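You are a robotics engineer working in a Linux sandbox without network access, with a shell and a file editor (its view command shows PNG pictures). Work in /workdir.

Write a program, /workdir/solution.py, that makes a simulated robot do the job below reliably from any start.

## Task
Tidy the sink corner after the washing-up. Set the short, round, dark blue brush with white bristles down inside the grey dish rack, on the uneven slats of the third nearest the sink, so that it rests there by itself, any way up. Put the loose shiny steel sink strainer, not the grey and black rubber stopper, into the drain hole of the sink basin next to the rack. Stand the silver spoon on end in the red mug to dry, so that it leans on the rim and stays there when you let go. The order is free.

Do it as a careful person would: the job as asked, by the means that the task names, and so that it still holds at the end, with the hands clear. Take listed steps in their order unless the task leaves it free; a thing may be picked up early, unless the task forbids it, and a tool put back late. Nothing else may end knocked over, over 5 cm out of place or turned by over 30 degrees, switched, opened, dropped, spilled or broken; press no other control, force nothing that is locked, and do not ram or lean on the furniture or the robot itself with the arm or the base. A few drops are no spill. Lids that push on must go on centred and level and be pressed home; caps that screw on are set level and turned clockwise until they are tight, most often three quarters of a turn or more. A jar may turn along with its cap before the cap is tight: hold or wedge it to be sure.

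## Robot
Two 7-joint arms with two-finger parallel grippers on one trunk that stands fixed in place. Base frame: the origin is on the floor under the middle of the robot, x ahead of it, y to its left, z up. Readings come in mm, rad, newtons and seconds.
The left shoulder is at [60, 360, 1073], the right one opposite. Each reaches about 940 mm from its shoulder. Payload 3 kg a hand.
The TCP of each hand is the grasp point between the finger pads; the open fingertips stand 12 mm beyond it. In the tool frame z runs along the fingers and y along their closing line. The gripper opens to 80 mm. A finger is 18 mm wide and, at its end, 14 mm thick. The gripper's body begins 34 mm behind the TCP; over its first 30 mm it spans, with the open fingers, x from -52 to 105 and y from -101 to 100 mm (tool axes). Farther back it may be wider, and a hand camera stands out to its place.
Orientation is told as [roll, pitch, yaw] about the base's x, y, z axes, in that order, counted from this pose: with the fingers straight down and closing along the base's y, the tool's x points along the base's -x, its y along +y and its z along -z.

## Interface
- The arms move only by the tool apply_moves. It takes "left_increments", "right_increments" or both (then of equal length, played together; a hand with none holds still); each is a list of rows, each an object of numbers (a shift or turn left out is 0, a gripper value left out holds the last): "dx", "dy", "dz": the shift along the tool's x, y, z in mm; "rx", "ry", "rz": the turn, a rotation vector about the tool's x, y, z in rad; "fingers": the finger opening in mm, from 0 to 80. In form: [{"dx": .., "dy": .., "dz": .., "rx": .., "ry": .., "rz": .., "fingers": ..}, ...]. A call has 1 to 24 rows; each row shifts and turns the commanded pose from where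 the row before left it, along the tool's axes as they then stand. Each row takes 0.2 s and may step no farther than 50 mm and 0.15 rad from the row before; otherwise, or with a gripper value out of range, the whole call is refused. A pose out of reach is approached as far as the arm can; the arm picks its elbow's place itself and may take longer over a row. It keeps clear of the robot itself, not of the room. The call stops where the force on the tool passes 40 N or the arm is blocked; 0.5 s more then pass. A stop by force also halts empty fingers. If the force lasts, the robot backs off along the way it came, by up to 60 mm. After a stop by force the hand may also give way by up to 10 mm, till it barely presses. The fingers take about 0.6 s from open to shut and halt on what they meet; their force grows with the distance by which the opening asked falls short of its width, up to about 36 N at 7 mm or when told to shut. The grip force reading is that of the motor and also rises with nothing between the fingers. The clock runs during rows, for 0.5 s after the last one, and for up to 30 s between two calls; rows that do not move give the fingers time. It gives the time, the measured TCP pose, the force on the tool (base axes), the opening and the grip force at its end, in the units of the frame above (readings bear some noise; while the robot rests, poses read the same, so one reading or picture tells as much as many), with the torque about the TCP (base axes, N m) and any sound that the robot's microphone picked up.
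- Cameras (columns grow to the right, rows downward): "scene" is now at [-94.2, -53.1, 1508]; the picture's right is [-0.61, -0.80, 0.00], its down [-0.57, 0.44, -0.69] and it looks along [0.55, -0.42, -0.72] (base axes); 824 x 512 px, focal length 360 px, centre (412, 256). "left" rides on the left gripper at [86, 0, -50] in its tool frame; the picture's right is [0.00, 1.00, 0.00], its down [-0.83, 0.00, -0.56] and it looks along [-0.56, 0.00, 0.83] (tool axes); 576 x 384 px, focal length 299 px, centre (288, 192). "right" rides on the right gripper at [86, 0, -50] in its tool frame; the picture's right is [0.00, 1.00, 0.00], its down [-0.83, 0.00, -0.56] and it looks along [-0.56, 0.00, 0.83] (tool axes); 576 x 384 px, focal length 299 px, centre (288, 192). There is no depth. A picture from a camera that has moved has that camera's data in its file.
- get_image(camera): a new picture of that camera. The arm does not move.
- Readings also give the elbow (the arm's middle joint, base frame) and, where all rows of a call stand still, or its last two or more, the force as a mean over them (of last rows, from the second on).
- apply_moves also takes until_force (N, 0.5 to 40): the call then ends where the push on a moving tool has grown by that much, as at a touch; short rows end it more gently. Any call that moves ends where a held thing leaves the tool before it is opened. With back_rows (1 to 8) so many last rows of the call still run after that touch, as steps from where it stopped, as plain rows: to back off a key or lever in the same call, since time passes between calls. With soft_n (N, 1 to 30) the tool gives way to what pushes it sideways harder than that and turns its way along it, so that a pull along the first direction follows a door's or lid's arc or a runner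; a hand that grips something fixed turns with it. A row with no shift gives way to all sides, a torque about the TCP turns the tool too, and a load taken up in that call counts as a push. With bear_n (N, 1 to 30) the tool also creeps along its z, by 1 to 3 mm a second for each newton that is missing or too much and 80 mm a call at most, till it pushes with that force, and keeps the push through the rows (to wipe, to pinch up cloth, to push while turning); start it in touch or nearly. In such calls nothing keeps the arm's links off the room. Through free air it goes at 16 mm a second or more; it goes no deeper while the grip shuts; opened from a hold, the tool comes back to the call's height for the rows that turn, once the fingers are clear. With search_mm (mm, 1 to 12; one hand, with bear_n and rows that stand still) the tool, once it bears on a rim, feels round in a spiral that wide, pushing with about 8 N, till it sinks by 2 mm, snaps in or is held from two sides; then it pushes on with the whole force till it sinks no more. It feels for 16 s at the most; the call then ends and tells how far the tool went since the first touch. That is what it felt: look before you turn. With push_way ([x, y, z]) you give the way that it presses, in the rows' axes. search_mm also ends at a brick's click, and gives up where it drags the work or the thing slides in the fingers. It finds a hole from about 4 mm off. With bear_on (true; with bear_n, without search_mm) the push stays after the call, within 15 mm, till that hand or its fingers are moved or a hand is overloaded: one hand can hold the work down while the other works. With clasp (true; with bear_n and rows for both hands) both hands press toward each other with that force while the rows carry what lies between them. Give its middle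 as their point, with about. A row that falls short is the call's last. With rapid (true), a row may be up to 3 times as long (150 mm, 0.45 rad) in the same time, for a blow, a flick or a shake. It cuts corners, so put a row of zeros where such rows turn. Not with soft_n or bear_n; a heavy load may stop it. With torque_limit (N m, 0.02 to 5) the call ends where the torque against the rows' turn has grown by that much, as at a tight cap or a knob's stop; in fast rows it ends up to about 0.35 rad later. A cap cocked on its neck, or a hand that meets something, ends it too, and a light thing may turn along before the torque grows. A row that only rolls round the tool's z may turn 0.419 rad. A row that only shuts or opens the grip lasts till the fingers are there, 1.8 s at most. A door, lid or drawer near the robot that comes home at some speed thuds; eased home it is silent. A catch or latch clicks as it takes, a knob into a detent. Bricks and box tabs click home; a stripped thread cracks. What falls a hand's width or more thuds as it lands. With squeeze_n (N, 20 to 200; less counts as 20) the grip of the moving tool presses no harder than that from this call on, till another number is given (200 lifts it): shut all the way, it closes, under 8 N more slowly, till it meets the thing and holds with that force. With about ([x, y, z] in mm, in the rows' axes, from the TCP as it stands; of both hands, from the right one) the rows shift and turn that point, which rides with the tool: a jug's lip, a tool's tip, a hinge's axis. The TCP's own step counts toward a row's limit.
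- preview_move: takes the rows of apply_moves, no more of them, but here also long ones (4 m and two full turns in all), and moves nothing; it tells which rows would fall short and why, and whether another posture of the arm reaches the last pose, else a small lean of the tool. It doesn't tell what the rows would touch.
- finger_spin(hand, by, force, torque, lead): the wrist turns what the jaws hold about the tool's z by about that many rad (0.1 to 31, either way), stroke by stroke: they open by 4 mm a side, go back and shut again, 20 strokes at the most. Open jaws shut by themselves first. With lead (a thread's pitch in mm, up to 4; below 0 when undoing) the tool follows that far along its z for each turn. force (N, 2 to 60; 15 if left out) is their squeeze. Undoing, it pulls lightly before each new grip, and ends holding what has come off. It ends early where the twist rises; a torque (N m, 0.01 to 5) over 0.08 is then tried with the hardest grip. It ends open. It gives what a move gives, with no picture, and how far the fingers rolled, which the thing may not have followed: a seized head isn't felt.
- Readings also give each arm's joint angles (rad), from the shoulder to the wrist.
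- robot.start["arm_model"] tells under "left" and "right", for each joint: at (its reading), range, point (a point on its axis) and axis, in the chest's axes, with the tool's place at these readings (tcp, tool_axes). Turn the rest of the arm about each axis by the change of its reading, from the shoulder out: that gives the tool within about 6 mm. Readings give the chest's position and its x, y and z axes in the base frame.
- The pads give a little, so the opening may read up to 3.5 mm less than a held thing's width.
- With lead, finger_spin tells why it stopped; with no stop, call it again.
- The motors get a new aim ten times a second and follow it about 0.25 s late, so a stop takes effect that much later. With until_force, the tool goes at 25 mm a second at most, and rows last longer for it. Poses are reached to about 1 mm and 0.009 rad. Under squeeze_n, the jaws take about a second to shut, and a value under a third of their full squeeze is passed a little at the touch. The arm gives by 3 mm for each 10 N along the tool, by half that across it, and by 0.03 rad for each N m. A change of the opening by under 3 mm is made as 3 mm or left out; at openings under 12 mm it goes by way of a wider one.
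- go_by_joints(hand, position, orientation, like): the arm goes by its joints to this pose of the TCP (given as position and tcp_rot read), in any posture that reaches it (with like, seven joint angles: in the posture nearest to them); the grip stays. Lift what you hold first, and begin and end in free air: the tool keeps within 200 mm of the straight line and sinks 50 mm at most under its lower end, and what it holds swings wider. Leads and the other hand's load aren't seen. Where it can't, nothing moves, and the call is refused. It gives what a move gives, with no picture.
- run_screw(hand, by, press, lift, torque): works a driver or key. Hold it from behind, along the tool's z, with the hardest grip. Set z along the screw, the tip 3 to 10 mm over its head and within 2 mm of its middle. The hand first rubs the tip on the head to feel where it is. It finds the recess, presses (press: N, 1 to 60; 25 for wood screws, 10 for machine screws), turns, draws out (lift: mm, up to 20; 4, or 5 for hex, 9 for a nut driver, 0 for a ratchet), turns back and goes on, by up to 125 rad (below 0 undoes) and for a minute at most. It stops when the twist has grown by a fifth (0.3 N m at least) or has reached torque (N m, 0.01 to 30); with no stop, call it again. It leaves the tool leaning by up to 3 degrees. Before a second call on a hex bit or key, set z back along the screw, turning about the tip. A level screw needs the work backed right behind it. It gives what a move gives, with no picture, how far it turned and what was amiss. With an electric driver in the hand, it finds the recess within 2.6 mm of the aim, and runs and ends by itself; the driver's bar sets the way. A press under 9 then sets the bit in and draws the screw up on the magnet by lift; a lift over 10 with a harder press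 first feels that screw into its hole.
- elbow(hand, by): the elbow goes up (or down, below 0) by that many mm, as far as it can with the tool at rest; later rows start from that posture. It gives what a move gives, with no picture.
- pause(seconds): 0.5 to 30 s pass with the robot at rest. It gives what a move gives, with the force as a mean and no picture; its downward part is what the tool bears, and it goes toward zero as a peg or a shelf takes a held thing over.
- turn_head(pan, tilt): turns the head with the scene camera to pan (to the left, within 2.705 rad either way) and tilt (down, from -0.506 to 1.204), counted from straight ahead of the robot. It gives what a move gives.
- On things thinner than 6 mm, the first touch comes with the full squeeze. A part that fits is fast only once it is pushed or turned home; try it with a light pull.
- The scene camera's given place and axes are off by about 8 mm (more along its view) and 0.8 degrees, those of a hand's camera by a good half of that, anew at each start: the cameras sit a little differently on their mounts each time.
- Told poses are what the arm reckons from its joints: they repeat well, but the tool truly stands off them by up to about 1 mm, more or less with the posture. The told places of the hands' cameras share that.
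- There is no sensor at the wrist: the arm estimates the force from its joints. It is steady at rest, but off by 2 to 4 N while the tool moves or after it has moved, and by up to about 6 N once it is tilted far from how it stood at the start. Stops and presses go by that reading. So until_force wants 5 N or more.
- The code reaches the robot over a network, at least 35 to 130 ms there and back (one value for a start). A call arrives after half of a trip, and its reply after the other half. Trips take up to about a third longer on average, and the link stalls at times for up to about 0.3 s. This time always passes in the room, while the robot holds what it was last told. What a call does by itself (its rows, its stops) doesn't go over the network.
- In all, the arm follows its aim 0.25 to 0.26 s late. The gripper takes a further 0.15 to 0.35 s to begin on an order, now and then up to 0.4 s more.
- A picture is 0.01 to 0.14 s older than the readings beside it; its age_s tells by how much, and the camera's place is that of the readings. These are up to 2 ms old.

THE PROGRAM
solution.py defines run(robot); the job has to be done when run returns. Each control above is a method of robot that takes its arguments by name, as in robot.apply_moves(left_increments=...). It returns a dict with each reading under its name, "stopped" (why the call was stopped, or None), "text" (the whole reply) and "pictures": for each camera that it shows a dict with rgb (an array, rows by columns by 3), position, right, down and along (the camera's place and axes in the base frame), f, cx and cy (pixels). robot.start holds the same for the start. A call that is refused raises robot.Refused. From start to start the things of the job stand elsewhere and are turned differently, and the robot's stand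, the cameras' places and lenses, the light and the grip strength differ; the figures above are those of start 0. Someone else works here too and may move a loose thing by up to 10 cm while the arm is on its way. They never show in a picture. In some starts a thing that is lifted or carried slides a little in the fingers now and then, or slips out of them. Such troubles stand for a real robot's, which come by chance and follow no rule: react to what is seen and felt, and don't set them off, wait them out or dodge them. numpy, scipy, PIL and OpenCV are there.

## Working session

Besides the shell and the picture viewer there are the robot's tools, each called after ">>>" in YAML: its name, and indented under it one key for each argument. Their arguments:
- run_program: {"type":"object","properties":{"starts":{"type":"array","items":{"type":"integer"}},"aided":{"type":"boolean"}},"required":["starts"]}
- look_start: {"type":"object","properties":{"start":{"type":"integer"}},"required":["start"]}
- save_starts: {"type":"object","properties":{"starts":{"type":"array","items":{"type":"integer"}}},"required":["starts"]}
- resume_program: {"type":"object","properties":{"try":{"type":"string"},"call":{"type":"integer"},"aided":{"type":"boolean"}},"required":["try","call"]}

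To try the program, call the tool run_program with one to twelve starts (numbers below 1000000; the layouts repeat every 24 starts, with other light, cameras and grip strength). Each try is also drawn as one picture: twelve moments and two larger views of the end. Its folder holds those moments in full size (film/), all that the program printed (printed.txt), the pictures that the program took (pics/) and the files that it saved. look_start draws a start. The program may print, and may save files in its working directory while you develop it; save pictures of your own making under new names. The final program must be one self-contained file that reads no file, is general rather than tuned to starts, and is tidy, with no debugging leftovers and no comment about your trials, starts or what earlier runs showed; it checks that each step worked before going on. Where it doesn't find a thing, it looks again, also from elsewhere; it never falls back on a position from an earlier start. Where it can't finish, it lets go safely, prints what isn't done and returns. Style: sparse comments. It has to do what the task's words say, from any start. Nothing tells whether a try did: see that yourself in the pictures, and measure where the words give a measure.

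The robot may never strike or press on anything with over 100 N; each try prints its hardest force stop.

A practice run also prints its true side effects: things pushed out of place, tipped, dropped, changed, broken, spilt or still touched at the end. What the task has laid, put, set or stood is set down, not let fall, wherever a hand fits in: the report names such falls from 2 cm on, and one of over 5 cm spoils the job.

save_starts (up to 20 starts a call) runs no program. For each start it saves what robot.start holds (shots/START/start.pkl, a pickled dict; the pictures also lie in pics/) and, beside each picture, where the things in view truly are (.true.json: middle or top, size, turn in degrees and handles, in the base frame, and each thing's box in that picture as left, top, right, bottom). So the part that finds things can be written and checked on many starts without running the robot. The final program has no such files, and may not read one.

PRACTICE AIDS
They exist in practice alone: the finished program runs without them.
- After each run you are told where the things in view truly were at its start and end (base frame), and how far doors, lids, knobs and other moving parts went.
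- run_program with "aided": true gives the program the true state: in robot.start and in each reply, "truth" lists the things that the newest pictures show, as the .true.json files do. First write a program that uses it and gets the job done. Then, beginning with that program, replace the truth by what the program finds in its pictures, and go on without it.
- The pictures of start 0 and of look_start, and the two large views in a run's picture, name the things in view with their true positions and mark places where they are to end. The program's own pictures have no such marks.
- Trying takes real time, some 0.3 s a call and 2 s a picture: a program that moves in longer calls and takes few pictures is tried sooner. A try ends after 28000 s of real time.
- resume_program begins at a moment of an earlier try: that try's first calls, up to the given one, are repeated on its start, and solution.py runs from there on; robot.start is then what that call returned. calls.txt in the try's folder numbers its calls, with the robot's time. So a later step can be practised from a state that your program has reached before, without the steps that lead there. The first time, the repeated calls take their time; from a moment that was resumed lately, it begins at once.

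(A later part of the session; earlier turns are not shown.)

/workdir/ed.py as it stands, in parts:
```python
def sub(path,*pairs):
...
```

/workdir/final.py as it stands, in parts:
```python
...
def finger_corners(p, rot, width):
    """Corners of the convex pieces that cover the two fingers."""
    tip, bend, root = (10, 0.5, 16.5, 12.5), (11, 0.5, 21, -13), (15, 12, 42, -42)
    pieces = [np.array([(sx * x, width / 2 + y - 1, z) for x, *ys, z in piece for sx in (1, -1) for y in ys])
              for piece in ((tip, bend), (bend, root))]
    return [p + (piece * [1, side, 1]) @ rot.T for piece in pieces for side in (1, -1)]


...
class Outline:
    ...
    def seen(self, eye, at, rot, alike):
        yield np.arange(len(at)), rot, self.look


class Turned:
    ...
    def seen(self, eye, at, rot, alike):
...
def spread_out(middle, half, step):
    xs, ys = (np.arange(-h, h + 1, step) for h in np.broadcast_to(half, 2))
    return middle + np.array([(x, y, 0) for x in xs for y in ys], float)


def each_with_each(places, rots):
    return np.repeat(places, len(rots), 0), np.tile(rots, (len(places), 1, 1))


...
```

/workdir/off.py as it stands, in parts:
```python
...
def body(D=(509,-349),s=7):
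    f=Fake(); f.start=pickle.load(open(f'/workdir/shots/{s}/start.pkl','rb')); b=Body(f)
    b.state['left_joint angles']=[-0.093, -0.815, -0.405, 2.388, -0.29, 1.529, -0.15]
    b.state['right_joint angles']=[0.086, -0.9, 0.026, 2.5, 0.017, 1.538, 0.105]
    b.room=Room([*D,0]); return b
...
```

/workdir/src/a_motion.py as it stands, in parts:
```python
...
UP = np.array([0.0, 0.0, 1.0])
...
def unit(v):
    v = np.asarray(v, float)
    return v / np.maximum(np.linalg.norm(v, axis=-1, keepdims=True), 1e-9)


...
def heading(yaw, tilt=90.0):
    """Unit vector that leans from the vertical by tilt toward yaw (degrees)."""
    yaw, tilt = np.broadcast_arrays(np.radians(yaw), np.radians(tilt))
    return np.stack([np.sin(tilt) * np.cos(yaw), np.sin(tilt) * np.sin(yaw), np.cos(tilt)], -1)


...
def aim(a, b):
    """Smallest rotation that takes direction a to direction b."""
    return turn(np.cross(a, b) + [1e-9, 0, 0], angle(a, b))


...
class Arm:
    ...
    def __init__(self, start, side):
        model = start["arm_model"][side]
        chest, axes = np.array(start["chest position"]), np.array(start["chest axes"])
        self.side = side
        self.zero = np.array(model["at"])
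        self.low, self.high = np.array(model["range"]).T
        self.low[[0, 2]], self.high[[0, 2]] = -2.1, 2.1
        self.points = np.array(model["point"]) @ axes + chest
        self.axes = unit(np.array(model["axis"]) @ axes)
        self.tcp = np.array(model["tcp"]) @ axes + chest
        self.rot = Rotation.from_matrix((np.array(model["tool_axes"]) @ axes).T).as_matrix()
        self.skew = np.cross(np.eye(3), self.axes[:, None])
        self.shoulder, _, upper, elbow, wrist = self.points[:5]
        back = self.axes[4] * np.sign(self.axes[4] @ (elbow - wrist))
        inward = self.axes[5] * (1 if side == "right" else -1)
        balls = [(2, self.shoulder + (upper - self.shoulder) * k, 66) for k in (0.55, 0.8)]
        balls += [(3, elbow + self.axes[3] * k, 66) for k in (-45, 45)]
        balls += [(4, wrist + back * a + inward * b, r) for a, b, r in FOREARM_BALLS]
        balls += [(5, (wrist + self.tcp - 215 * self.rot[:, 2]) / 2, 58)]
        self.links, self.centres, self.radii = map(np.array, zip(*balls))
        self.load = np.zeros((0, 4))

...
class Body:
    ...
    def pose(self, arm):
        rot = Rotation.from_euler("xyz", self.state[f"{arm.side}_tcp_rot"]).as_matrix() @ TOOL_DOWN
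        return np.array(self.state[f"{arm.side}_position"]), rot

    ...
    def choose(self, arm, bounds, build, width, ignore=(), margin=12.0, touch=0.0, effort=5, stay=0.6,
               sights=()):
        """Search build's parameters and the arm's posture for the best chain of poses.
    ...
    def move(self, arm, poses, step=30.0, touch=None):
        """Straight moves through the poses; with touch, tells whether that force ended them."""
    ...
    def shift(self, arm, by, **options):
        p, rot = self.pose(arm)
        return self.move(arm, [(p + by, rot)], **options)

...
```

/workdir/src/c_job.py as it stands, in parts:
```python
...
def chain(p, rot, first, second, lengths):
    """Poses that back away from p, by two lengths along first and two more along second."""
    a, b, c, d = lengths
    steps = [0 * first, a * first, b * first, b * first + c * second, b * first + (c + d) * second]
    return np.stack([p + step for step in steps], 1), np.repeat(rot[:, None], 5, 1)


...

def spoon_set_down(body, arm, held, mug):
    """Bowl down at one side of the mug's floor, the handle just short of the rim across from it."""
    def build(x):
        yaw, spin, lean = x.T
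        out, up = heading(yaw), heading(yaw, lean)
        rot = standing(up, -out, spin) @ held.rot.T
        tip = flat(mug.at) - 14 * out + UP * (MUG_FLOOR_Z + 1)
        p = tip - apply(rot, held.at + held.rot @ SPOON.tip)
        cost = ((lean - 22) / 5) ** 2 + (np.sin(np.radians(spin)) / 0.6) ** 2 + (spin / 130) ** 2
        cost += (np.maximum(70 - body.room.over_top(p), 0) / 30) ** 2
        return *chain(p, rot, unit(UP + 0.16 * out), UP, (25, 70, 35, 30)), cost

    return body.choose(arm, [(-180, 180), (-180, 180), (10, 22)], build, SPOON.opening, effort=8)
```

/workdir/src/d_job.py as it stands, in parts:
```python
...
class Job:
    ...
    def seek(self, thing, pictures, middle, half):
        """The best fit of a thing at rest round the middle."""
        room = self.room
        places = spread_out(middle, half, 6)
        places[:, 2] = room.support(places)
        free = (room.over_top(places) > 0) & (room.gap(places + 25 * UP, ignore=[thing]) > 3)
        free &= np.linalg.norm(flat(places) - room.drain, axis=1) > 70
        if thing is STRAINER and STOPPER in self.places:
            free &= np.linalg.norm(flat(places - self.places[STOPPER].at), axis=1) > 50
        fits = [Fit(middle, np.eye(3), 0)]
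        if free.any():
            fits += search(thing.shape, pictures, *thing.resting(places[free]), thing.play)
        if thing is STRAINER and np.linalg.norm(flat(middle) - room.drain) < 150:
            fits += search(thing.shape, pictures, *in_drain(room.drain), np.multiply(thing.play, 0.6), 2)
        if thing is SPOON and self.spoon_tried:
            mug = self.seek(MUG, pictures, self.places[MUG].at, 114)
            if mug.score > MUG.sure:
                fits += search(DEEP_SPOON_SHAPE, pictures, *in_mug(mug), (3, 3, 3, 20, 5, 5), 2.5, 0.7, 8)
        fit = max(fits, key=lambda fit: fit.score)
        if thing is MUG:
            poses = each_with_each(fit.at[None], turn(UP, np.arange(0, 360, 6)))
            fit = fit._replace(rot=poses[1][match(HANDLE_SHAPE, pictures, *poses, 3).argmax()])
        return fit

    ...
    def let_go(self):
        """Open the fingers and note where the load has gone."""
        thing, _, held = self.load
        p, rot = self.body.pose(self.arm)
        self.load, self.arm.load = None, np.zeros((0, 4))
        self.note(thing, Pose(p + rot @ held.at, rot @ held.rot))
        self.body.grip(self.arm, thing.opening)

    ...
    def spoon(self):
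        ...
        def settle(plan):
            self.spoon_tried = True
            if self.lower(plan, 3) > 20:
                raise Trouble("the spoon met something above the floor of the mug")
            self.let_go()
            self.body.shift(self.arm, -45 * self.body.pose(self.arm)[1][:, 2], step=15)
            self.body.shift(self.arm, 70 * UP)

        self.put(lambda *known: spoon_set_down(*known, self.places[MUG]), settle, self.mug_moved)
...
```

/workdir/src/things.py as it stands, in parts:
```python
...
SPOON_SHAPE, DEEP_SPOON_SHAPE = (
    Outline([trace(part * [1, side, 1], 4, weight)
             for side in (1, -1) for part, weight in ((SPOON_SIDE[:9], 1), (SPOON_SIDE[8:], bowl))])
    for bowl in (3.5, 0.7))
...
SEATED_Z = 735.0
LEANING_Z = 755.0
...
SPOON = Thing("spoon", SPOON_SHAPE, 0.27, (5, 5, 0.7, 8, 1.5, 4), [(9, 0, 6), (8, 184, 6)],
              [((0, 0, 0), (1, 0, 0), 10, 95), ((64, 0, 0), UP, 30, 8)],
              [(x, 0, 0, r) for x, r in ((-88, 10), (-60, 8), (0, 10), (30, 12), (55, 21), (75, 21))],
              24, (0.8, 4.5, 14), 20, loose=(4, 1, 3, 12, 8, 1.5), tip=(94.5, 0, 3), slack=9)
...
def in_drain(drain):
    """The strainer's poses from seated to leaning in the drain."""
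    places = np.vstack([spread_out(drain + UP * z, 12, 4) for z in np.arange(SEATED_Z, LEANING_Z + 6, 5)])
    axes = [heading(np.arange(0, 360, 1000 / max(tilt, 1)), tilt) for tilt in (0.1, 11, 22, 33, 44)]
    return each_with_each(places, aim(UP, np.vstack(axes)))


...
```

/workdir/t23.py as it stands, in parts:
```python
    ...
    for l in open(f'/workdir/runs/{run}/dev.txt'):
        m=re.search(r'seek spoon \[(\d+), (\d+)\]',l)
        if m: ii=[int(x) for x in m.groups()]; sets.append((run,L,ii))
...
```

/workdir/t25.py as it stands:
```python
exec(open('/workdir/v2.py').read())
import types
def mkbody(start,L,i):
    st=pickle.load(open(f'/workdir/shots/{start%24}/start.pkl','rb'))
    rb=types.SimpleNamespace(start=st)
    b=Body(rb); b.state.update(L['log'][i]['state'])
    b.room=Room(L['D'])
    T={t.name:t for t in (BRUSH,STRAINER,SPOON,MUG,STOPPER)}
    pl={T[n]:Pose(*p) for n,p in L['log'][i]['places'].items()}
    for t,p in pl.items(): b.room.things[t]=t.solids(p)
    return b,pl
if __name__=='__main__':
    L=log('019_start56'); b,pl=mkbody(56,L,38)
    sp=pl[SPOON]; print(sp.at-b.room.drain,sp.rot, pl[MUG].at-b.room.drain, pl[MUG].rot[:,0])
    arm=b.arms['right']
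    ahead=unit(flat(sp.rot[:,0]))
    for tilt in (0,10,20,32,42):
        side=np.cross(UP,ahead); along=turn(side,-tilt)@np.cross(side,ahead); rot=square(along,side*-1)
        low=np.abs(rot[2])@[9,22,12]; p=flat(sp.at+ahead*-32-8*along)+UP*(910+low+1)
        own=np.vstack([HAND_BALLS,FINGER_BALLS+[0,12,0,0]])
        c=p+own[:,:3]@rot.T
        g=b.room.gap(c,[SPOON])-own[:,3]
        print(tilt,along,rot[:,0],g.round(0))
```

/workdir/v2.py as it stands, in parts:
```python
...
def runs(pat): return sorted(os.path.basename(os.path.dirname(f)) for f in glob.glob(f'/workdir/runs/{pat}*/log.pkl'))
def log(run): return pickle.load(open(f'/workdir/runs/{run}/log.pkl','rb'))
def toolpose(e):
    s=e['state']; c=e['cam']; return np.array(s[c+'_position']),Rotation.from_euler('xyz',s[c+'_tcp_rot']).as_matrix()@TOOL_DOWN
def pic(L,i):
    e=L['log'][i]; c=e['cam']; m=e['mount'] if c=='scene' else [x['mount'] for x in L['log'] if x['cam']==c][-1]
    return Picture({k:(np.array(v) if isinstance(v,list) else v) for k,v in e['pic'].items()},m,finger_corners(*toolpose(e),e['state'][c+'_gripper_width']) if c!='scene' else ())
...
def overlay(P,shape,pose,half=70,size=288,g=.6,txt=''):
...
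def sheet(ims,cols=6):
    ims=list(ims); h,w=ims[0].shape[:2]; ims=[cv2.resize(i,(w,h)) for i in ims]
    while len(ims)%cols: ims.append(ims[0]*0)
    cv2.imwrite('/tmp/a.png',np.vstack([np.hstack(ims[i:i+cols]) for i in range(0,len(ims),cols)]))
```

View /workdir/runs/029_start103/film.png

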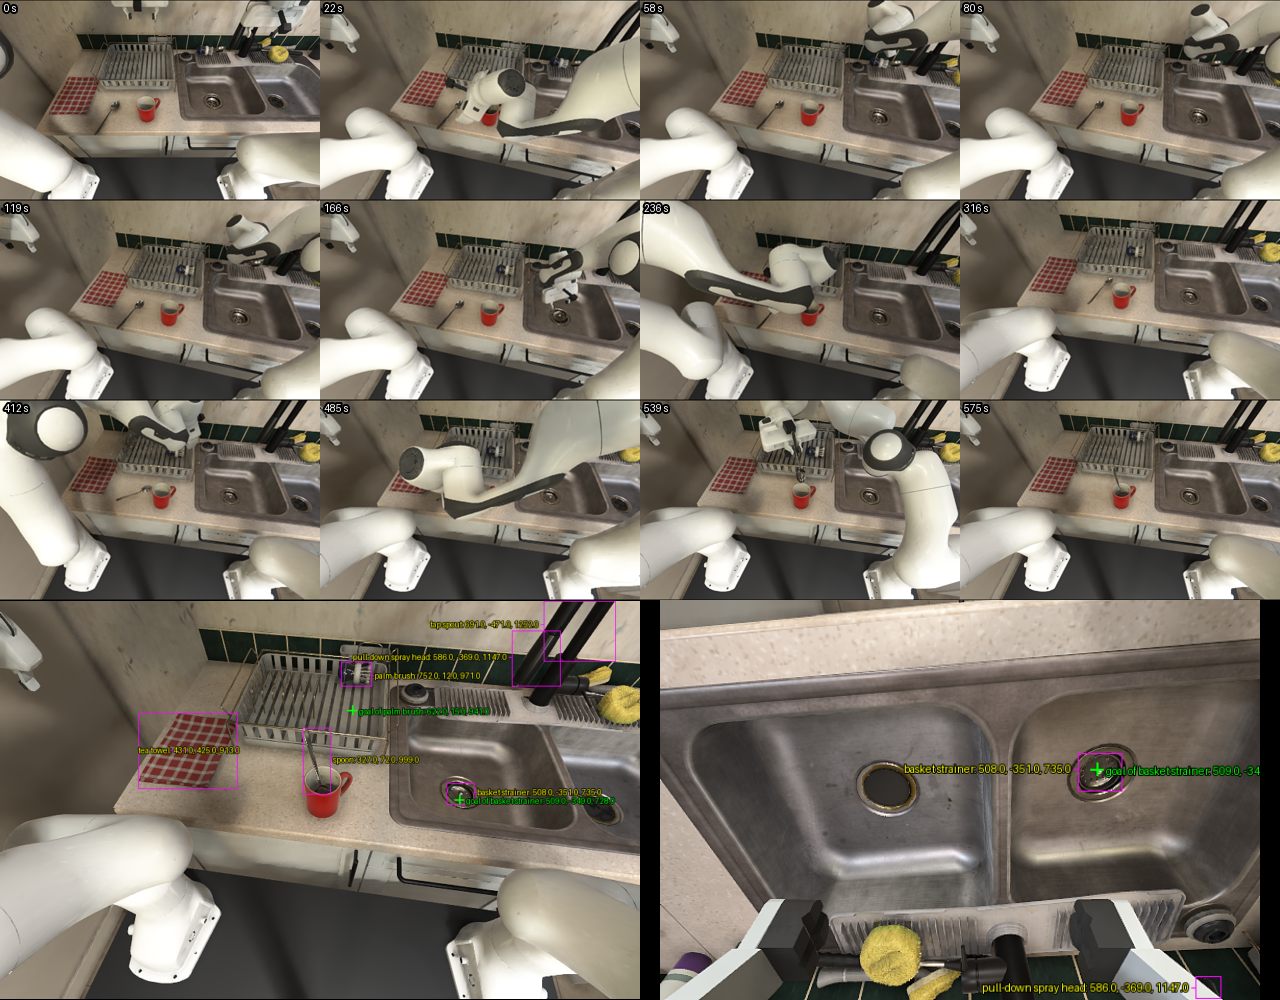

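```bash
cd /workdir && cat > /tmp/e.py <<'E'
import sys; sys.path.insert(0,'/workdir')
from ed import sub
sub('src/things.py',
 (('''    places = np.vstack([spread_out(drain + UP * z, 12, 4)''','''    return each_with_each(places, aim(UP'''),
  '''    places = np.vstack([spread_out(drain + UP * z, 9, 3) for z in np.arange(SEATED_Z, LEANING_Z + 9, 4)])
    axes = [heading(np.arange(0, 360, 450 / tilt), tilt) for tilt in np.arange(0.1, 45, 7)]
'''))
sub('src/d_job.py',
 ('*in_drain(room.drain), np.multiply(thing.play, 0.6), 2)','*in_drain(room.drain), np.multiply(thing.play, 0.5), 1.5, count=6)'),
 ('''            self.body.shift(self.arm, -45 * self.body.pose(self.arm)[1][:, 2], step=15)
            self.body.shift(self.arm, 70 * UP)
''','''            p, rot = self.body.pose(self.arm)
            self.body.move(self.arm, [(point, rot) for point in off_the_handle(p, rot)], 15)
'''))
sub('src/c_job.py',
 ('''def spoon_set_down(''','''def off_the_handle(p, rot):
    """The hand's way out from the standing spoon: back, then up."""
    return [p - back * rot[..., 2] + up * UP for back, up in ((22, 0), (45, 0), (45, 35), (45, 70))]


def spoon_set_down('''),
 ('''        return *chain(p, rot, unit(UP + 0.16 * out), UP, (25, 70, 35, 30)), cost

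    return body.choose(arm, [(-180, 180), (-180, 180), (10, 22)], build, SPOON.opening, effort=8)
''','''        way_in = chain(p, rot, unit(UP + 0.16 * out), UP, (25, 70, 35, 30))[0]
        points = np.concatenate([np.stack(off_the_handle(p, rot)[::-1], 1), way_in], 1)
        return points, np.repeat(rot[:, None], 9, 1), cost

    plan = body.choose(arm, [(-180, 180), (-180, 180), (10, 22)], build, SPOON.opening, effort=8)
    return plan and plan._replace(poses=plan.poses[4:])
'''))
E
python /tmp/e.py; cat > t35.py <<'E'
exec(open('/workdir/v2.py').read())
for r in runs('0'):
    try: L=log(r)
    except Exception as e: continue
    if not isinstance(L,dict) or 'log' not in L or L.get('D') is None: continue
    D=L['D']
    for name in ('spoon','mug','palm brush','basket strainer'):
        prev=None
        for i,e in enumerate(L['log']):
            k=e.get('known',{})
            if name not in k or e.get('load'): continue
            t=k[name]; c=np.array(t['centre'])-D
            if prev is not None and np.linalg.norm(c-prev[0])>8 and not (name=='spoon' and c[2]>980) and not (name=='palm brush' and c[2]>965 and c[1]>250) and not (name=='basket strainer' and np.hypot(*c[:2])<20):
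                m=np.array(k['mug']['centre'])-D
                print(r,name,i,e['tag'][-22:],prev[0].round(),'->',c.round(),'d',np.linalg.norm(c-prev[0]).round(),'yaw',prev[1],t['yaw'],'tilt',t['tilt'],'mug',m[:2].round() if name=='spoon' else '')
            prev=(c,t['yaw'])
E
python t35.py
```

```text
014_start0 palm brush 14 lifted palm brush [260.  47. 958.] -> [ 225.   55. 1043.] d 92.0 yaw -6.0 -6.0 tilt 90 mug 
014_start0 basket strainer 26 lifted basket strainer [263. -46. 951.] -> [ 220.  -14. 1010.] d 80.0 yaw -89.0 -89.0 tilt 44 mug 
014_start0 basket strainer 27 over basket strainer [ 220.  -14. 1010.] -> [ 15. -22. 870.] d 248.0 yaw -89.0 32.0 tilt 20 mug 
014_start0 basket strainer 37 over basket strainer [  7.  15. 841.] -> [-15.  35. 844.] d 30.0 yaw 33.0 6.0 tilt 1 mug 
014_start5 palm brush 14 lifted palm brush [258.  47. 958.] -> [ 204.   56. 1030.] d 90.0 yaw -6.0 -6.0 tilt 90 mug 
014_start5 basket strainer 26 lifted basket strainer [262. -46. 951.] -> [ 234.  -18. 1029.] d 87.0 yaw -89.0 -89.0 tilt 45 mug 
014_start5 basket strainer 27 over basket strainer [ 234.  -18. 1029.] -> [ 19.  33. 863.] d 276.0 yaw -89.0 4.0 tilt 17 mug 
014_start5 basket strainer 36 lifted basket strainer [  1.   0. 755.] -> [-44.  -6. 808.] d 70.0 yaw 3.0 3.0 tilt 21 mug 
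015_start1 palm brush 14 lifted palm brush [259.  47. 958.] -> [ 206.   80. 1015.] d 85.0 yaw -6.0 -5.0 tilt 90 mug 
015_start1 basket strainer 26 lifted basket strainer [262. -46. 951.] -> [ 256.  -27. 1021.] d 73.0 yaw -89.0 -64.0 tilt 22 mug 
015_start1 basket strainer 27 over basket strainer [ 256.  -27. 1021.] -> [ 19. -23. 849.] d 293.0 yaw -64.0 -141.0 tilt 3 mug 
015_start14 palm brush 14 lifted palm brush [259.  47. 958.] -> [ 207.   79. 1019.] d 86.0 yaw -6.0 -6.0 tilt 90 mug 
015_start14 basket strainer 26 lifted basket strainer [261. -47. 951.] -> [246.   3. 992.] d 66.0 yaw -89.0 -57.0 tilt 29 mug 
015_start14 basket strainer 27 over basket strainer [246.   3. 992.] -> [ 23.  31. 860.] d 261.0 yaw -57.0 -97.0 tilt 14 mug 
015_start14 basket strainer 28 lost [ 23.  31. 860.] -> [-89. -20. 790.] d 142.0 yaw -97.0 -28.0 tilt 169 mug 
015_start2 palm brush 14 lifted palm brush [258.  47. 958.] -> [ 225.   59. 1042.] d 91.0 yaw -6.0 -6.0 tilt 90 mug 
015_start2 basket strainer 27 lifted basket strainer [262. -47. 951.] -> [ 249.  -11. 1030.] d 88.0 yaw -88.0 -88.0 tilt 44 mug 
015_start2 basket strainer 37 lifted basket strainer [ -1.   0. 756.] -> [ 25.  28. 830.] d 83.0 yaw 26.0 26.0 tilt 20 mug 
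015_start2 basket strainer 38 over basket strainer [ 25.  28. 830.] -> [-16.  35. 844.] d 44.0 yaw 26.0 1.0 tilt 1 mug 
015_start23 spoon 48 near spoon [-216.  460.  919.] -> [-193.  514.  919.] d 59.0 yaw 178.0 174.0 tilt 1 mug [-183.  293.]
015_start23 spoon 49 find spoon [-193.  514.  919.] -> [-188.  526.  919.] d 13.0 yaw 174.0 178.0 tilt 14 mug [-183.  293.]
015_start23 palm brush 14 lifted palm brush [257.  47. 958.] -> [ 228.   61. 1045.] d 93.0 yaw -6.0 -5.0 tilt 90 mug 
015_start23 basket strainer 26 lifted basket strainer [262. -46. 951.] -> [ 237.  -22. 1031.] d 87.0 yaw -89.0 -89.0 tilt 45 mug 
015_start23 basket strainer 36 lifted basket strainer [  2.   0. 755.] -> [-34.  -4. 830.] d 83.0 yaw 37.0 37.0 tilt 21 mug 
015_start23 basket strainer 37 over basket strainer [-34.  -4. 830.] -> [-36.   5. 845.] d 18.0 yaw 37.0 17.0 tilt 1 mug 
015_start3 palm brush 14 lifted palm brush [259.  47. 958.] -> [ 244.   75. 1038.] d 86.0 yaw -6.0 -6.0 tilt 90 mug 
015_start3 basket strainer 27 lifted basket strainer [263. -46. 951.] -> [ 234.  -22. 1027.] d 85.0 yaw -89.0 -89.0 tilt 45 mug 
015_start3 basket strainer 28 over basket strainer [ 234.  -22. 1027.] -> [ -1.  27. 870.] d 287.0 yaw -89.0 -6.0 tilt 21 mug 
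015_start3 basket strainer 37 lifted basket strainer [ -1.   0. 756.] -> [ 32.  -1. 831.] d 82.0 yaw -5.0 -6.0 tilt 21 mug 
015_start3 basket strainer 38 over basket strainer [ 32.  -1. 831.] -> [-31. -11. 847.] d 66.0 yaw -6.0 -90.0 tilt 2 mug 
015_start5 palm brush 14 lifted palm brush [258.  48. 958.] -> [ 207.   60. 1034.] d 92.0 yaw -6.0 -6.0 tilt 90 mug 
015_start5 basket strainer 26 lifted basket strainer [262. -46. 951.] -> [ 229.  -34. 1029.] d 86.0 yaw -89.0 -89.0 tilt 44 mug 
015_start5 basket strainer 36 lifted basket strainer [  0.   0. 755.] -> [-10.  36. 833.] d 86.0 yaw -4.0 -4.0 tilt 21 mug 
015_start5 basket strainer 37 over basket strainer [-10.  36. 833.] -> [-10.  23. 851.] d 22.0 yaw -4.0 -33.0 tilt 2 mug 
015_start6 palm brush 14 lifted palm brush [259.  47. 958.] -> [ 240.   74. 1039.] d 87.0 yaw -6.0 -6.0 tilt 90 mug 
015_start6 basket strainer 26 lifted basket strainer [263. -46. 951.] -> [ 243.   -6. 1023.] d 85.0 yaw -89.0 -89.0 tilt 44 mug 
015_start6 basket strainer 27 over basket strainer [ 243.   -6. 1023.] -> [ 18.  27. 868.] d 275.0 yaw -89.0 -23.0 tilt 21 mug 
015_start6 basket strainer 36 lifted basket strainer [  0.   0. 755.] -> [ 43.   5. 826.] d 83.0 yaw -23.0 -23.0 tilt 22 mug 
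015_start6 basket strainer 37 over basket strainer [ 43.   5. 826.] -> [-11.  35. 844.] d 64.0 yaw -23.0 -47.0 tilt 2 mug 
015_start9 spoon 48 near spoon [-219.  570.  919.] -> [-186.  609.  919.] d 51.0 yaw -6.0 3.0 tilt 14 mug [-239.  350.]
015_start9 palm brush 14 lifted palm brush [258.  47. 958.] -> [ 216.   73. 1032.] d 89.0 yaw -6.0 -8.0 tilt 90 mug 
015_start9 basket strainer 26 lifted basket strainer [262. -46. 951.] -> [ 233.  -11. 1022.] d 84.0 yaw -89.0 -89.0 tilt 44 mug 
015_start9 basket strainer 36 lifted basket strainer [  1.  -1. 756.] -> [ 25.  20. 837.] d 87.0 yaw -12.0 -12.0 tilt 20 mug 
015_start9 basket strainer 37 over basket strainer [ 25.  20. 837.] -> [-19.  26. 847.] d 46.0 yaw -12.0 -28.0 tilt 1 mug 
016_start24 spoon 66 near spoon [-177.  527.  919.] -> [-169.  572.  919.] d 46.0 yaw -10.0 -4.0 tilt 5 mug [-166.  381.]
016_start24 palm brush 22 lifted palm brush [260.  47. 958.] -> [ 227.   79. 1033.] d 88.0 yaw -6.0 -6.0 tilt 90 mug 
016_start24 basket strainer 34 lifted basket strainer [262. -45. 951.] -> [ 227.  -39. 1027.] d 84.0 yaw -89.0 -89.0 tilt 44 mug 
016_start24 basket strainer 45 over basket strainer [-13.  12. 835.] -> [-29. -30. 840.] d 45.0 yaw -26.0 -101.0 tilt 2 mug 
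016_start24 basket strainer 54 lifted basket strainer [ -2.   4. 752.] -> [-43. -12. 807.] d 70.0 yaw -110.0 -111.0 tilt 41 mug 
016_start24 basket strainer 55 over basket strainer [-43. -12. 807.] -> [ 22.  -2. 851.] d 79.0 yaw -111.0 -156.0 tilt 1 mug 
016_start27 palm brush 22 lifted palm brush [258.  47. 958.] -> [ 206.   70. 1030.] d 92.0 yaw -7.0 -6.0 tilt 90 mug 
016_start27 basket strainer 34 lifted basket strainer [262. -46. 951.] -> [ 227.  -20. 1021.] d 82.0 yaw -89.0 -89.0 tilt 44 mug 
016_start27 basket strainer 35 over basket strainer [ 227.  -20. 1021.] -> [-24. -21. 866.] d 295.0 yaw -89.0 -23.0 tilt 21 mug 
016_start27 basket strainer 45 over basket strainer [  9.   4. 842.] -> [-21.  27. 845.] d 38.0 yaw -26.0 -56.0 tilt 1 mug 
016_start28 palm brush 22 lifted palm brush [258.  47. 958.] -> [ 221.   68. 1038.] d 91.0 yaw -6.0 -6.0 tilt 90 mug 
016_start28 basket strainer 34 lifted basket strainer [260. -48. 946.] -> [ 235.  -19. 1021.] d 84.0 yaw -84.0 -84.0 tilt 35 mug 
016_start28 basket strainer 45 over basket strainer [-15.   1. 837.] -> [-33. -16. 844.] d 26.0 yaw -148.0 -139.0 tilt 1 mug 
016_start31 palm brush 22 lifted palm brush [255.  47. 958.] -> [ 209.   64. 1034.] d 90.0 yaw -15.0 -16.0 tilt 87 mug 
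016_start31 basket strainer 44 lifted basket strainer [262. -46. 951.] -> [ 231.  -19. 1025.] d 85.0 yaw -89.0 -88.0 tilt 45 mug 
016_start31 basket strainer 45 over basket strainer [ 231.  -19. 1025.] -> [ 20.  20. 870.] d 265.0 yaw -88.0 -16.0 tilt 20 mug 
016_start31 basket strainer 54 lifted basket strainer [  1.   0. 756.] -> [-25.  36. 826.] d 83.0 yaw -15.0 -15.0 tilt 19 mug 
016_start31 basket strainer 55 over basket strainer [-25.  36. 826.] -> [-19.  28. 846.] d 22.0 yaw -15.0 -31.0 tilt 1 mug 
016_start32 palm brush 22 lifted palm brush [263.  47. 958.] -> [ 214.   80. 1023.] d 88.0 yaw -9.0 -7.0 tilt 90 mug 
016_start32 basket strainer 35 lifted basket strainer [263. -46. 951.] -> [ 239.  -43. 1028.] d 81.0 yaw -89.0 -89.0 tilt 45 mug 
016_start32 basket strainer 45 lifted basket strainer [  1.   1. 755.] -> [-21.  22. 835.] d 86.0 yaw -1.0 -1.0 tilt 18 mug 
016_start32 basket strainer 46 over basket strainer [-21.  22. 835.] -> [-18.  21. 849.] d 14.0 yaw -1.0 -43.0 tilt 1 mug 
016_start35 spoon 69 find spoon [-217.  588.  919.] -> [-198.  579.  919.] d 21.0 yaw 154.0 153.0 tilt 4 mug [-240.  298.]
016_start35 palm brush 22 lifted palm brush [259.  47. 958.] -> [ 236.   64. 1043.] d 90.0 yaw -6.0 -5.0 tilt 90 mug 
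016_start35 basket strainer 45 lifted basket strainer [262. -46. 951.] -> [ 246.  -49. 1031.] d 82.0 yaw -89.0 -89.0 tilt 44 mug 
016_start35 basket strainer 46 over basket strainer [ 246.  -49. 1031.] -> [ 19.  16. 869.] d 286.0 yaw -89.0 -160.0 tilt 20 mug 
016_start35 basket strainer 55 lifted basket strainer [  0.  -1. 755.] -> [-24. -19. 834.] d 85.0 yaw -159.0 -160.0 tilt 18 mug 
016_start35 basket strainer 56 over basket strainer [-24. -19. 834.] -> [-24. -34. 842.] d 17.0 yaw -160.0 -135.0 tilt 1 mug 
016_start38 palm brush 22 lifted palm brush [259.  48. 958.] -> [ 219.   86. 1027.] d 88.0 yaw -6.0 -4.0 tilt 90 mug 
016_start38 basket strainer 34 lifted basket strainer [262. -46. 951.] -> [ 231.  -33. 1028.] d 84.0 yaw -89.0 -89.0 tilt 44 mug 
016_start38 basket strainer 35 over basket strainer [ 231.  -33. 1028.] -> [-29.  -9. 868.] d 306.0 yaw -89.0 13.0 tilt 36 mug 
016_start38 basket strainer 44 lifted basket strainer [  0.   0. 755.] -> [-28.  -8. 828.] d 79.0 yaw 17.0 17.0 tilt 21 mug 
016_start38 basket strainer 45 over basket strainer [-28.  -8. 828.] -> [-27.  22. 846.] d 35.0 yaw 17.0 -28.0 tilt 1 mug 
016_start47 palm brush 22 lifted palm brush [259.  48. 958.] -> [ 211.   69. 1033.] d 91.0 yaw -6.0 -6.0 tilt 90 mug 
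016_start47 basket strainer 34 lifted basket strainer [262. -47. 951.] -> [ 244.  -22. 1032.] d 87.0 yaw -89.0 -89.0 tilt 44 mug 
016_start47 basket strainer 35 over basket strainer [ 244.  -22. 1032.] -> [ 23.  16. 869.] d 277.0 yaw -89.0 2.0 tilt 18 mug 
016_start47 basket strainer 44 lifted basket strainer [  0.   1. 755.] -> [-28.   6. 833.] d 83.0 yaw 3.0 3.0 tilt 17 mug 
016_start47 basket strainer 45 over basket strainer [-28.   6. 833.] -> [-21.  23. 849.] d 24.0 yaw 3.0 -14.0 tilt 1 mug 
018_start51 spoon 38 spoon pick confirm [-171.  571.  919.] -> [-198.  524.  919.] d 54.0 yaw -174.0 -166.0 tilt 11 mug [-259.  355.]
018_start52 spoon 41 spoon pick confirm [-176.  540.  919.] -> [-218.  496.  920.] d 61.0 yaw 117.0 125.0 tilt 17 mug [-247.  306.]
018_start52 spoon 42 find inspect look_at [-218.  496.  920.] -> [-225.  489.  919.] d 10.0 yaw 125.0 119.0 tilt 17 mug [-247.  306.]
018_start52 mug 54 find inspect look_at [-247.  306.  957.] -> [-255.  308.  957.] d 8.0 yaw -68.0 -71.0 tilt 0 mug 
019_start53 spoon 43 spoon pick confirm [-209.  616.  919.] -> [-175.  582.  919.] d 48.0 yaw -168.0 -160.0 tilt 1 mug [-223.  393.]
019_start54 basket strainer 22 find inspect look_at [262. -47. 951.] -> [256. -48. 945.] d 9.0 yaw -89.0 -71.0 tilt 37 mug 
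019_start56 spoon 41 find inspect look_at [-182.  468.  919.] -> [-193.  464.  919.] d 12.0 yaw 21.0 23.0 tilt 14 mug [-200.  301.]
019_start56 spoon 51 find inspect look_at [-193.  464.  919.] -> [-338.  483.   56.] d 875.0 yaw 23.0 -129.0 tilt 177 mug [-200.  301.]
019_start57 spoon 40 spoon pick confirm [-219.  570.  919.] -> [-179.  529.  919.] d 57.0 yaw -6.0 -12.0 tilt 17 mug [-239.  350.]
029_start102 basket strainer 23 find inspect look_at [262. -47. 951.] -> [194.  -1. 943.] d 82.0 yaw -89.0 -77.0 tilt 34 mug 
029_start103 spoon 43 spoon pick confirm [-223.  583.  919.] -> [-159.  512.  919.] d 96.0 yaw -23.0 -28.0 tilt 12 mug [-199.  388.]
029_start103 spoon 56 find inspect look_at [-159.  512.  919.] -> [-180.  534.  920.] d 30.0 yaw -28.0 -50.0 tilt 177 mug [-199.  388.]
029_start104 spoon 40 spoon pick confirm [-180.  468.  919.] -> [-196.  404.  919.] d 66.0 yaw 21.0 23.0 tilt 17 mug [-198.  301.]
029_start108 spoon 40 spoon pick confirm [-176.  605.  919.] -> [-177.  546.  919.] d 59.0 yaw 18.0 21.0 tilt 18 mug [-210.  344.]
029_start108 spoon 41 find inspect look_at [-177.  546.  919.] -> [-179.  534.  919.] d 12.0 yaw 21.0 19.0 tilt 14 mug [-210.  344.]
029_start109 spoon 43 spoon pick confirm [-208.  593.  919.] -> [-181.  529.  919.] d 69.0 yaw 38.0 42.0 tilt 0 mug [-216.  333.]
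029_start109 spoon 58 find inspect look_at [-181.  529.  919.] -> [-127.  415.  919.] d 126.0 yaw 42.0 87.0 tilt 17 mug [-216.  332.]
029_start111 spoon 47 spoon pick confirm [-174.  578.  919.] -> [-205.  541.  919.] d 48.0 yaw 159.0 164.0 tilt 9 mug [-250.  438.]
029_start111 basket strainer 22 find inspect look_at [261. -47. 951.] -> [300. -39. 938.] d 42.0 yaw -89.0 -125.0 tilt 15 mug 
029_start111 basket strainer 29 find inspect look_at [300. -39. 938.] -> [205.  46. 945.] d 128.0 yaw -125.0 -134.0 tilt 31 mug 
```

```bash
cd /workdir && cat > t36.py <<'E'
exec(open('t25.py').read().split("if __name__")[0])
L=log('029_start103')
print(L['log'][58]['known']['spoon'])
ims=[]
for idx in ([56,57],[58,59],[86,87]):
    P=[pic(L,i) for i in idx]
    b,pl=mkbody(103,L,idx[0]); j=Job.__new__(Job); j.room=b.room; j.places=pl; j.spoon_tried=False
    f=j.seek(SPOON,P,np.array(L['log'][58]['known']['spoon']['centre']),30)
    print(f.at,Rotation.from_matrix(f.rot).as_euler('xyz',degrees=True),f.score)
    for p in P: ims+=[overlay(p,None,f,110,400),overlay(p,SPOON_SHAPE,f,110,400)]
sheet(ims,4)
E
python t36.py
```

```text
{'name': 'spoon', 'centre': [329.0, 185.0, 920.0], 'size': [189.0, 39.0, 18.0], 'yaw': -50.0, 'tilt': 177, 'foot_top_z': [907.0, 932.0], 'handles': [[312.0, 205.0, 921.0]]}
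[329.9 185.6 919. ] [164.    0.1 -45.1] 0.25973945512307106
[329.7 184.7 918.4] [165.8   2.8 -47.6] 0.32747044869304215
[329.8 183.9 919. ] [175.6   2.1 -49.2] 0.2913173924714914
```

View /tmp/a.png

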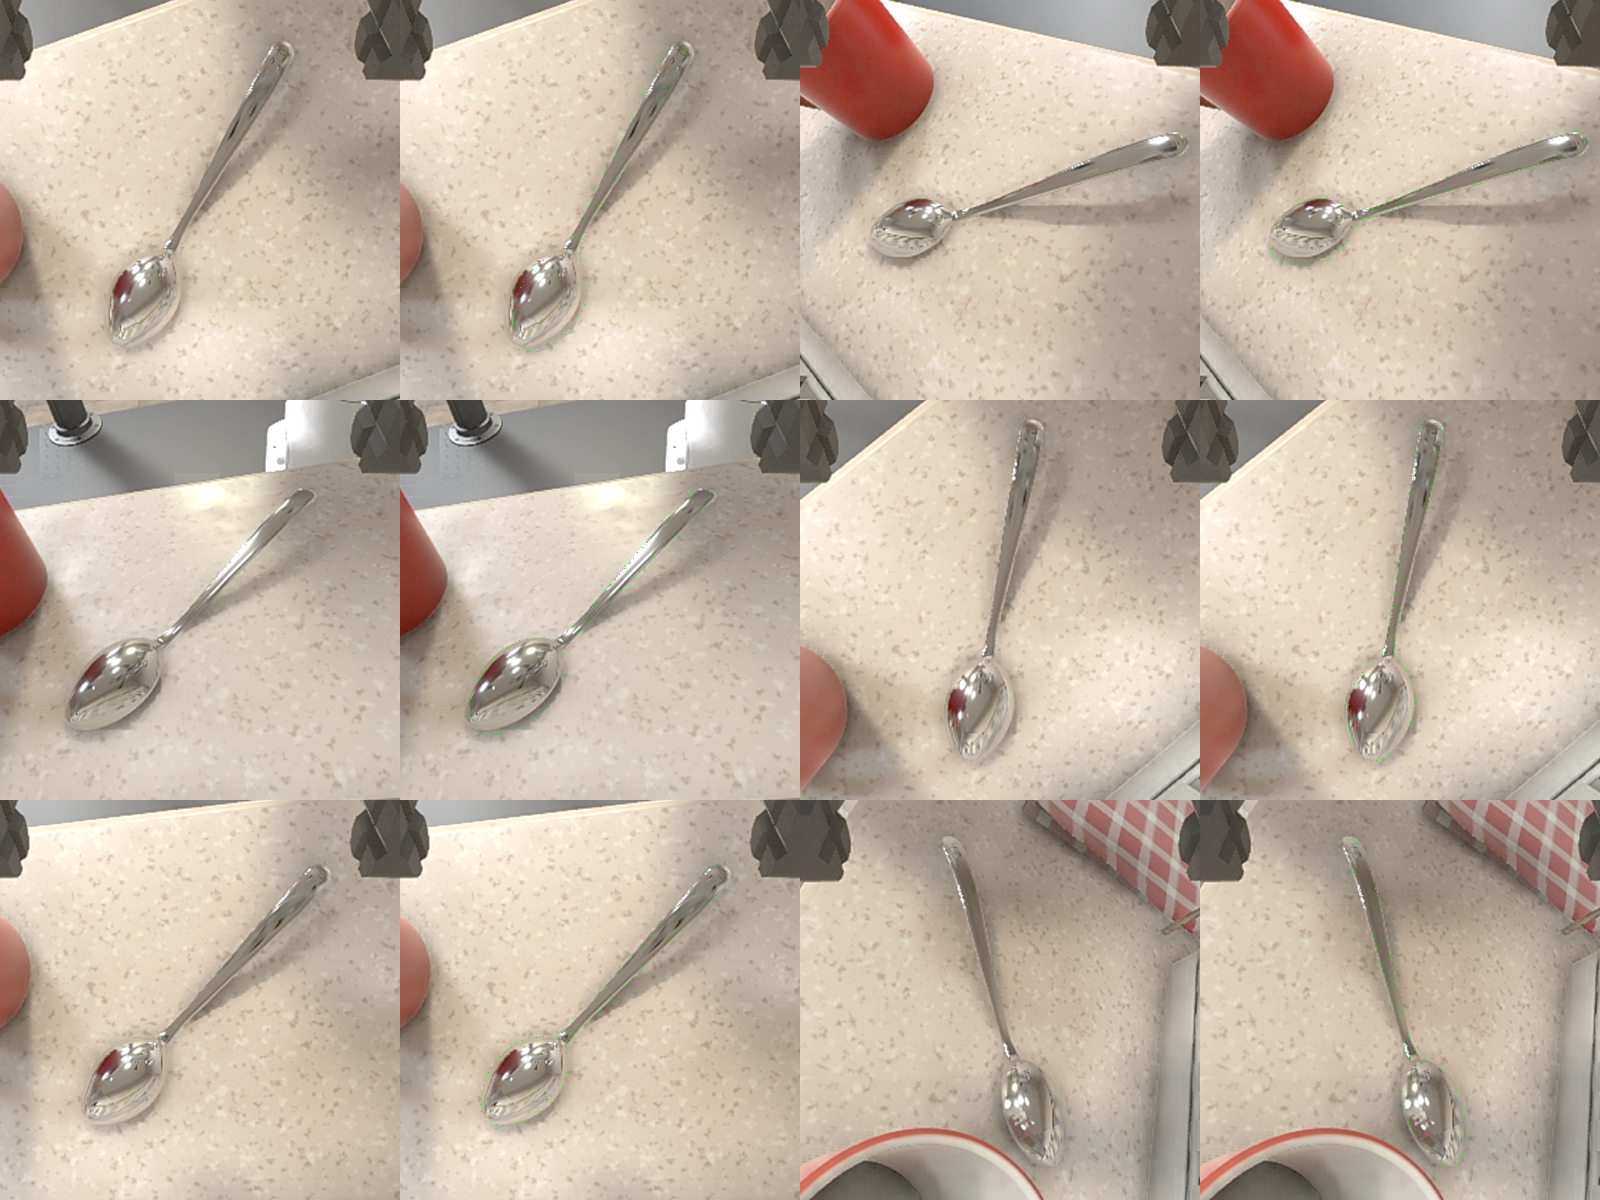

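```bash
cd /workdir && cat > t37.py <<'E'
exec(open('t25.py').read().split("if __name__")[0])
import collections
sets=[]
for r in runs('018')+runs('019')+runs('029'):
    L=log(r); G=L['log']; st=int(r.split('start')[1])
    txt=open(f'runs/{r}/dev.txt').read().splitlines()
    for l in txt:
        if ' seek spoon ' in l:
            idx=eval(l[l.index('['):l.index(']')+1])
            if len(idx)!=2: continue
            t=G[idx[-1]]['known'].get('spoon')
            if not t or t['centre'][2]>935: continue
            e=G[idx[0]]; a=np.array(e['pic']['along']); p=np.array(e['pic']['position']); tgt=p+a*(915-p[2])/a[2]
            sets.append(dict(r=r,idx=idx,t=t,tgt=tgt,st=st,D=L['D'],places=G[idx[0]]['places'],P=[(({k:(np.array(v) if isinstance(v,list) else v) for k,v in G[i]['pic'].items()}),[x['mount'] for x in G if x['cam']==G[i]['cam']][-1],finger_corners(*toolpose(G[i]),80)) for i in idx]))
print(len(sets))
keep=[];seen=collections.Counter()
for s in sets:
    key=(s['r'],tuple(s['t']['centre']),np.linalg.norm(s['tgt']-s['t']['centre'])<170)
    seen[key]+=1
    if seen[key]<=(9 if s['t']['tilt']>90 else 2): keep.append(s)
print(len(keep)); pickle.dump(keep,open('/tmp/spoonsets.pkl','wb'))
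for s in keep: print(s['r'],s['idx'],s['t']['tilt'],int(np.linalg.norm(s['tgt']-s['t']['centre'])),end=' | ')
E
python t37.py
```

```text
186
79
018_start48 [32, 33] 0 4 | 018_start50 [35, 36] 0 4 | 018_start51 [32, 33] 0 4 | 018_start51 [39, 40] 0 58 | 018_start52 [32, 33] 0 4 | 018_start52 [42, 43] 17 70 | 018_start52 [44, 45] 17 4 | 018_start62 [42, 43] 0 4 | 019_start49 [34, 35] 0 4 | 019_start49 [41, 42] 0 4 | 019_start52 [36, 37] 0 4 | 019_start53 [37, 38] 0 4 | 019_start53 [44, 45] 0 47 | 019_start54 [32, 33] 0 4 | 019_start56 [34, 35] 0 4 | 019_start56 [41, 42] 14 12 | 019_start56 [43, 44] 14 16 | 019_start56 [51, 52] 177 874 | 019_start56 [53, 54] 177 874 | 019_start56 [55, 56] 177 882 | 019_start56 [57, 58] 177 963 | 019_start56 [59, 60] 177 967 | 019_start56 [61, 62] 177 886 | 019_start56 [63, 64] 177 934 | 019_start56 [65, 66] 177 944 | 019_start56 [67, 68] 177 970 | 019_start56 [89, 90] 177 874 | 019_start56 [93, 94] 177 882 | 019_start56 [97, 98] 177 907 | 019_start56 [99, 100] 177 885 | 019_start56 [104, 105] 177 941 | 019_start56 [112, 113] 177 1028 | 019_start56 [114, 115] 177 947 | 019_start56 [116, 117] 177 984 | 019_start56 [120, 121] 177 1056 | 019_start57 [34, 35] 0 4 | 019_start57 [41, 42] 17 58 | 019_start57 [43, 44] 17 59 | 019_start58 [34, 35] 0 4 | 019_start62 [39, 40] 0 4 | 029_start100 [34, 35] 0 4 | 029_start101 [37, 38] 0 4 | 029_start102 [32, 33] 0 4 | 029_start103 [37, 38] 1 4 | 029_start103 [44, 45] 14 93 | 029_start103 [46, 47] 14 96 | 029_start103 [56, 57] 177 12 | 029_start103 [58, 59] 177 13 | 029_start103 [60, 61] 177 85 | 029_start103 [62, 63] 177 5 | 029_start103 [64, 65] 177 5 | 029_start103 [66, 67] 177 166 | 029_start103 [68, 69] 177 315 | 029_start103 [70, 71] 177 369 | 029_start103 [72, 73] 177 389 | 029_start103 [74, 75] 177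 329 | 029_start103 [76, 77] 177 223 | 029_start103 [78, 79] 177 222 | 029_start103 [80, 81] 177 436 | 029_start103 [82, 83] 177 564 | 029_start103 [84, 85] 177 671 | 029_start103 [86, 87] 177 14 | 029_start104 [34, 35] 0 4 | 029_start104 [41, 42] 17 65 | 029_start104 [43, 44] 17 4 | 029_start105 [34, 35] 0 4 | 029_start106 [34, 35] 0 4 | 029_start107 [34, 35] 0 4 | 029_start108 [34, 35] 0 4 | 029_start108 [41, 42] 14 71 | 029_start108 [43, 44] 14 4 | 029_start109 [34, 35] 0 5 | 029_start109 [44, 45] 0 67 | 029_start109 [46, 47] 0 68 | 029_start109 [58, 59] 17 58 | 029_start109 [60, 61] 17 56 | 029_start110 [68, 69] 0 4 | 029_start111 [38, 39] 0 4 | 029_start111 [48, 49] 17 48 | 
```

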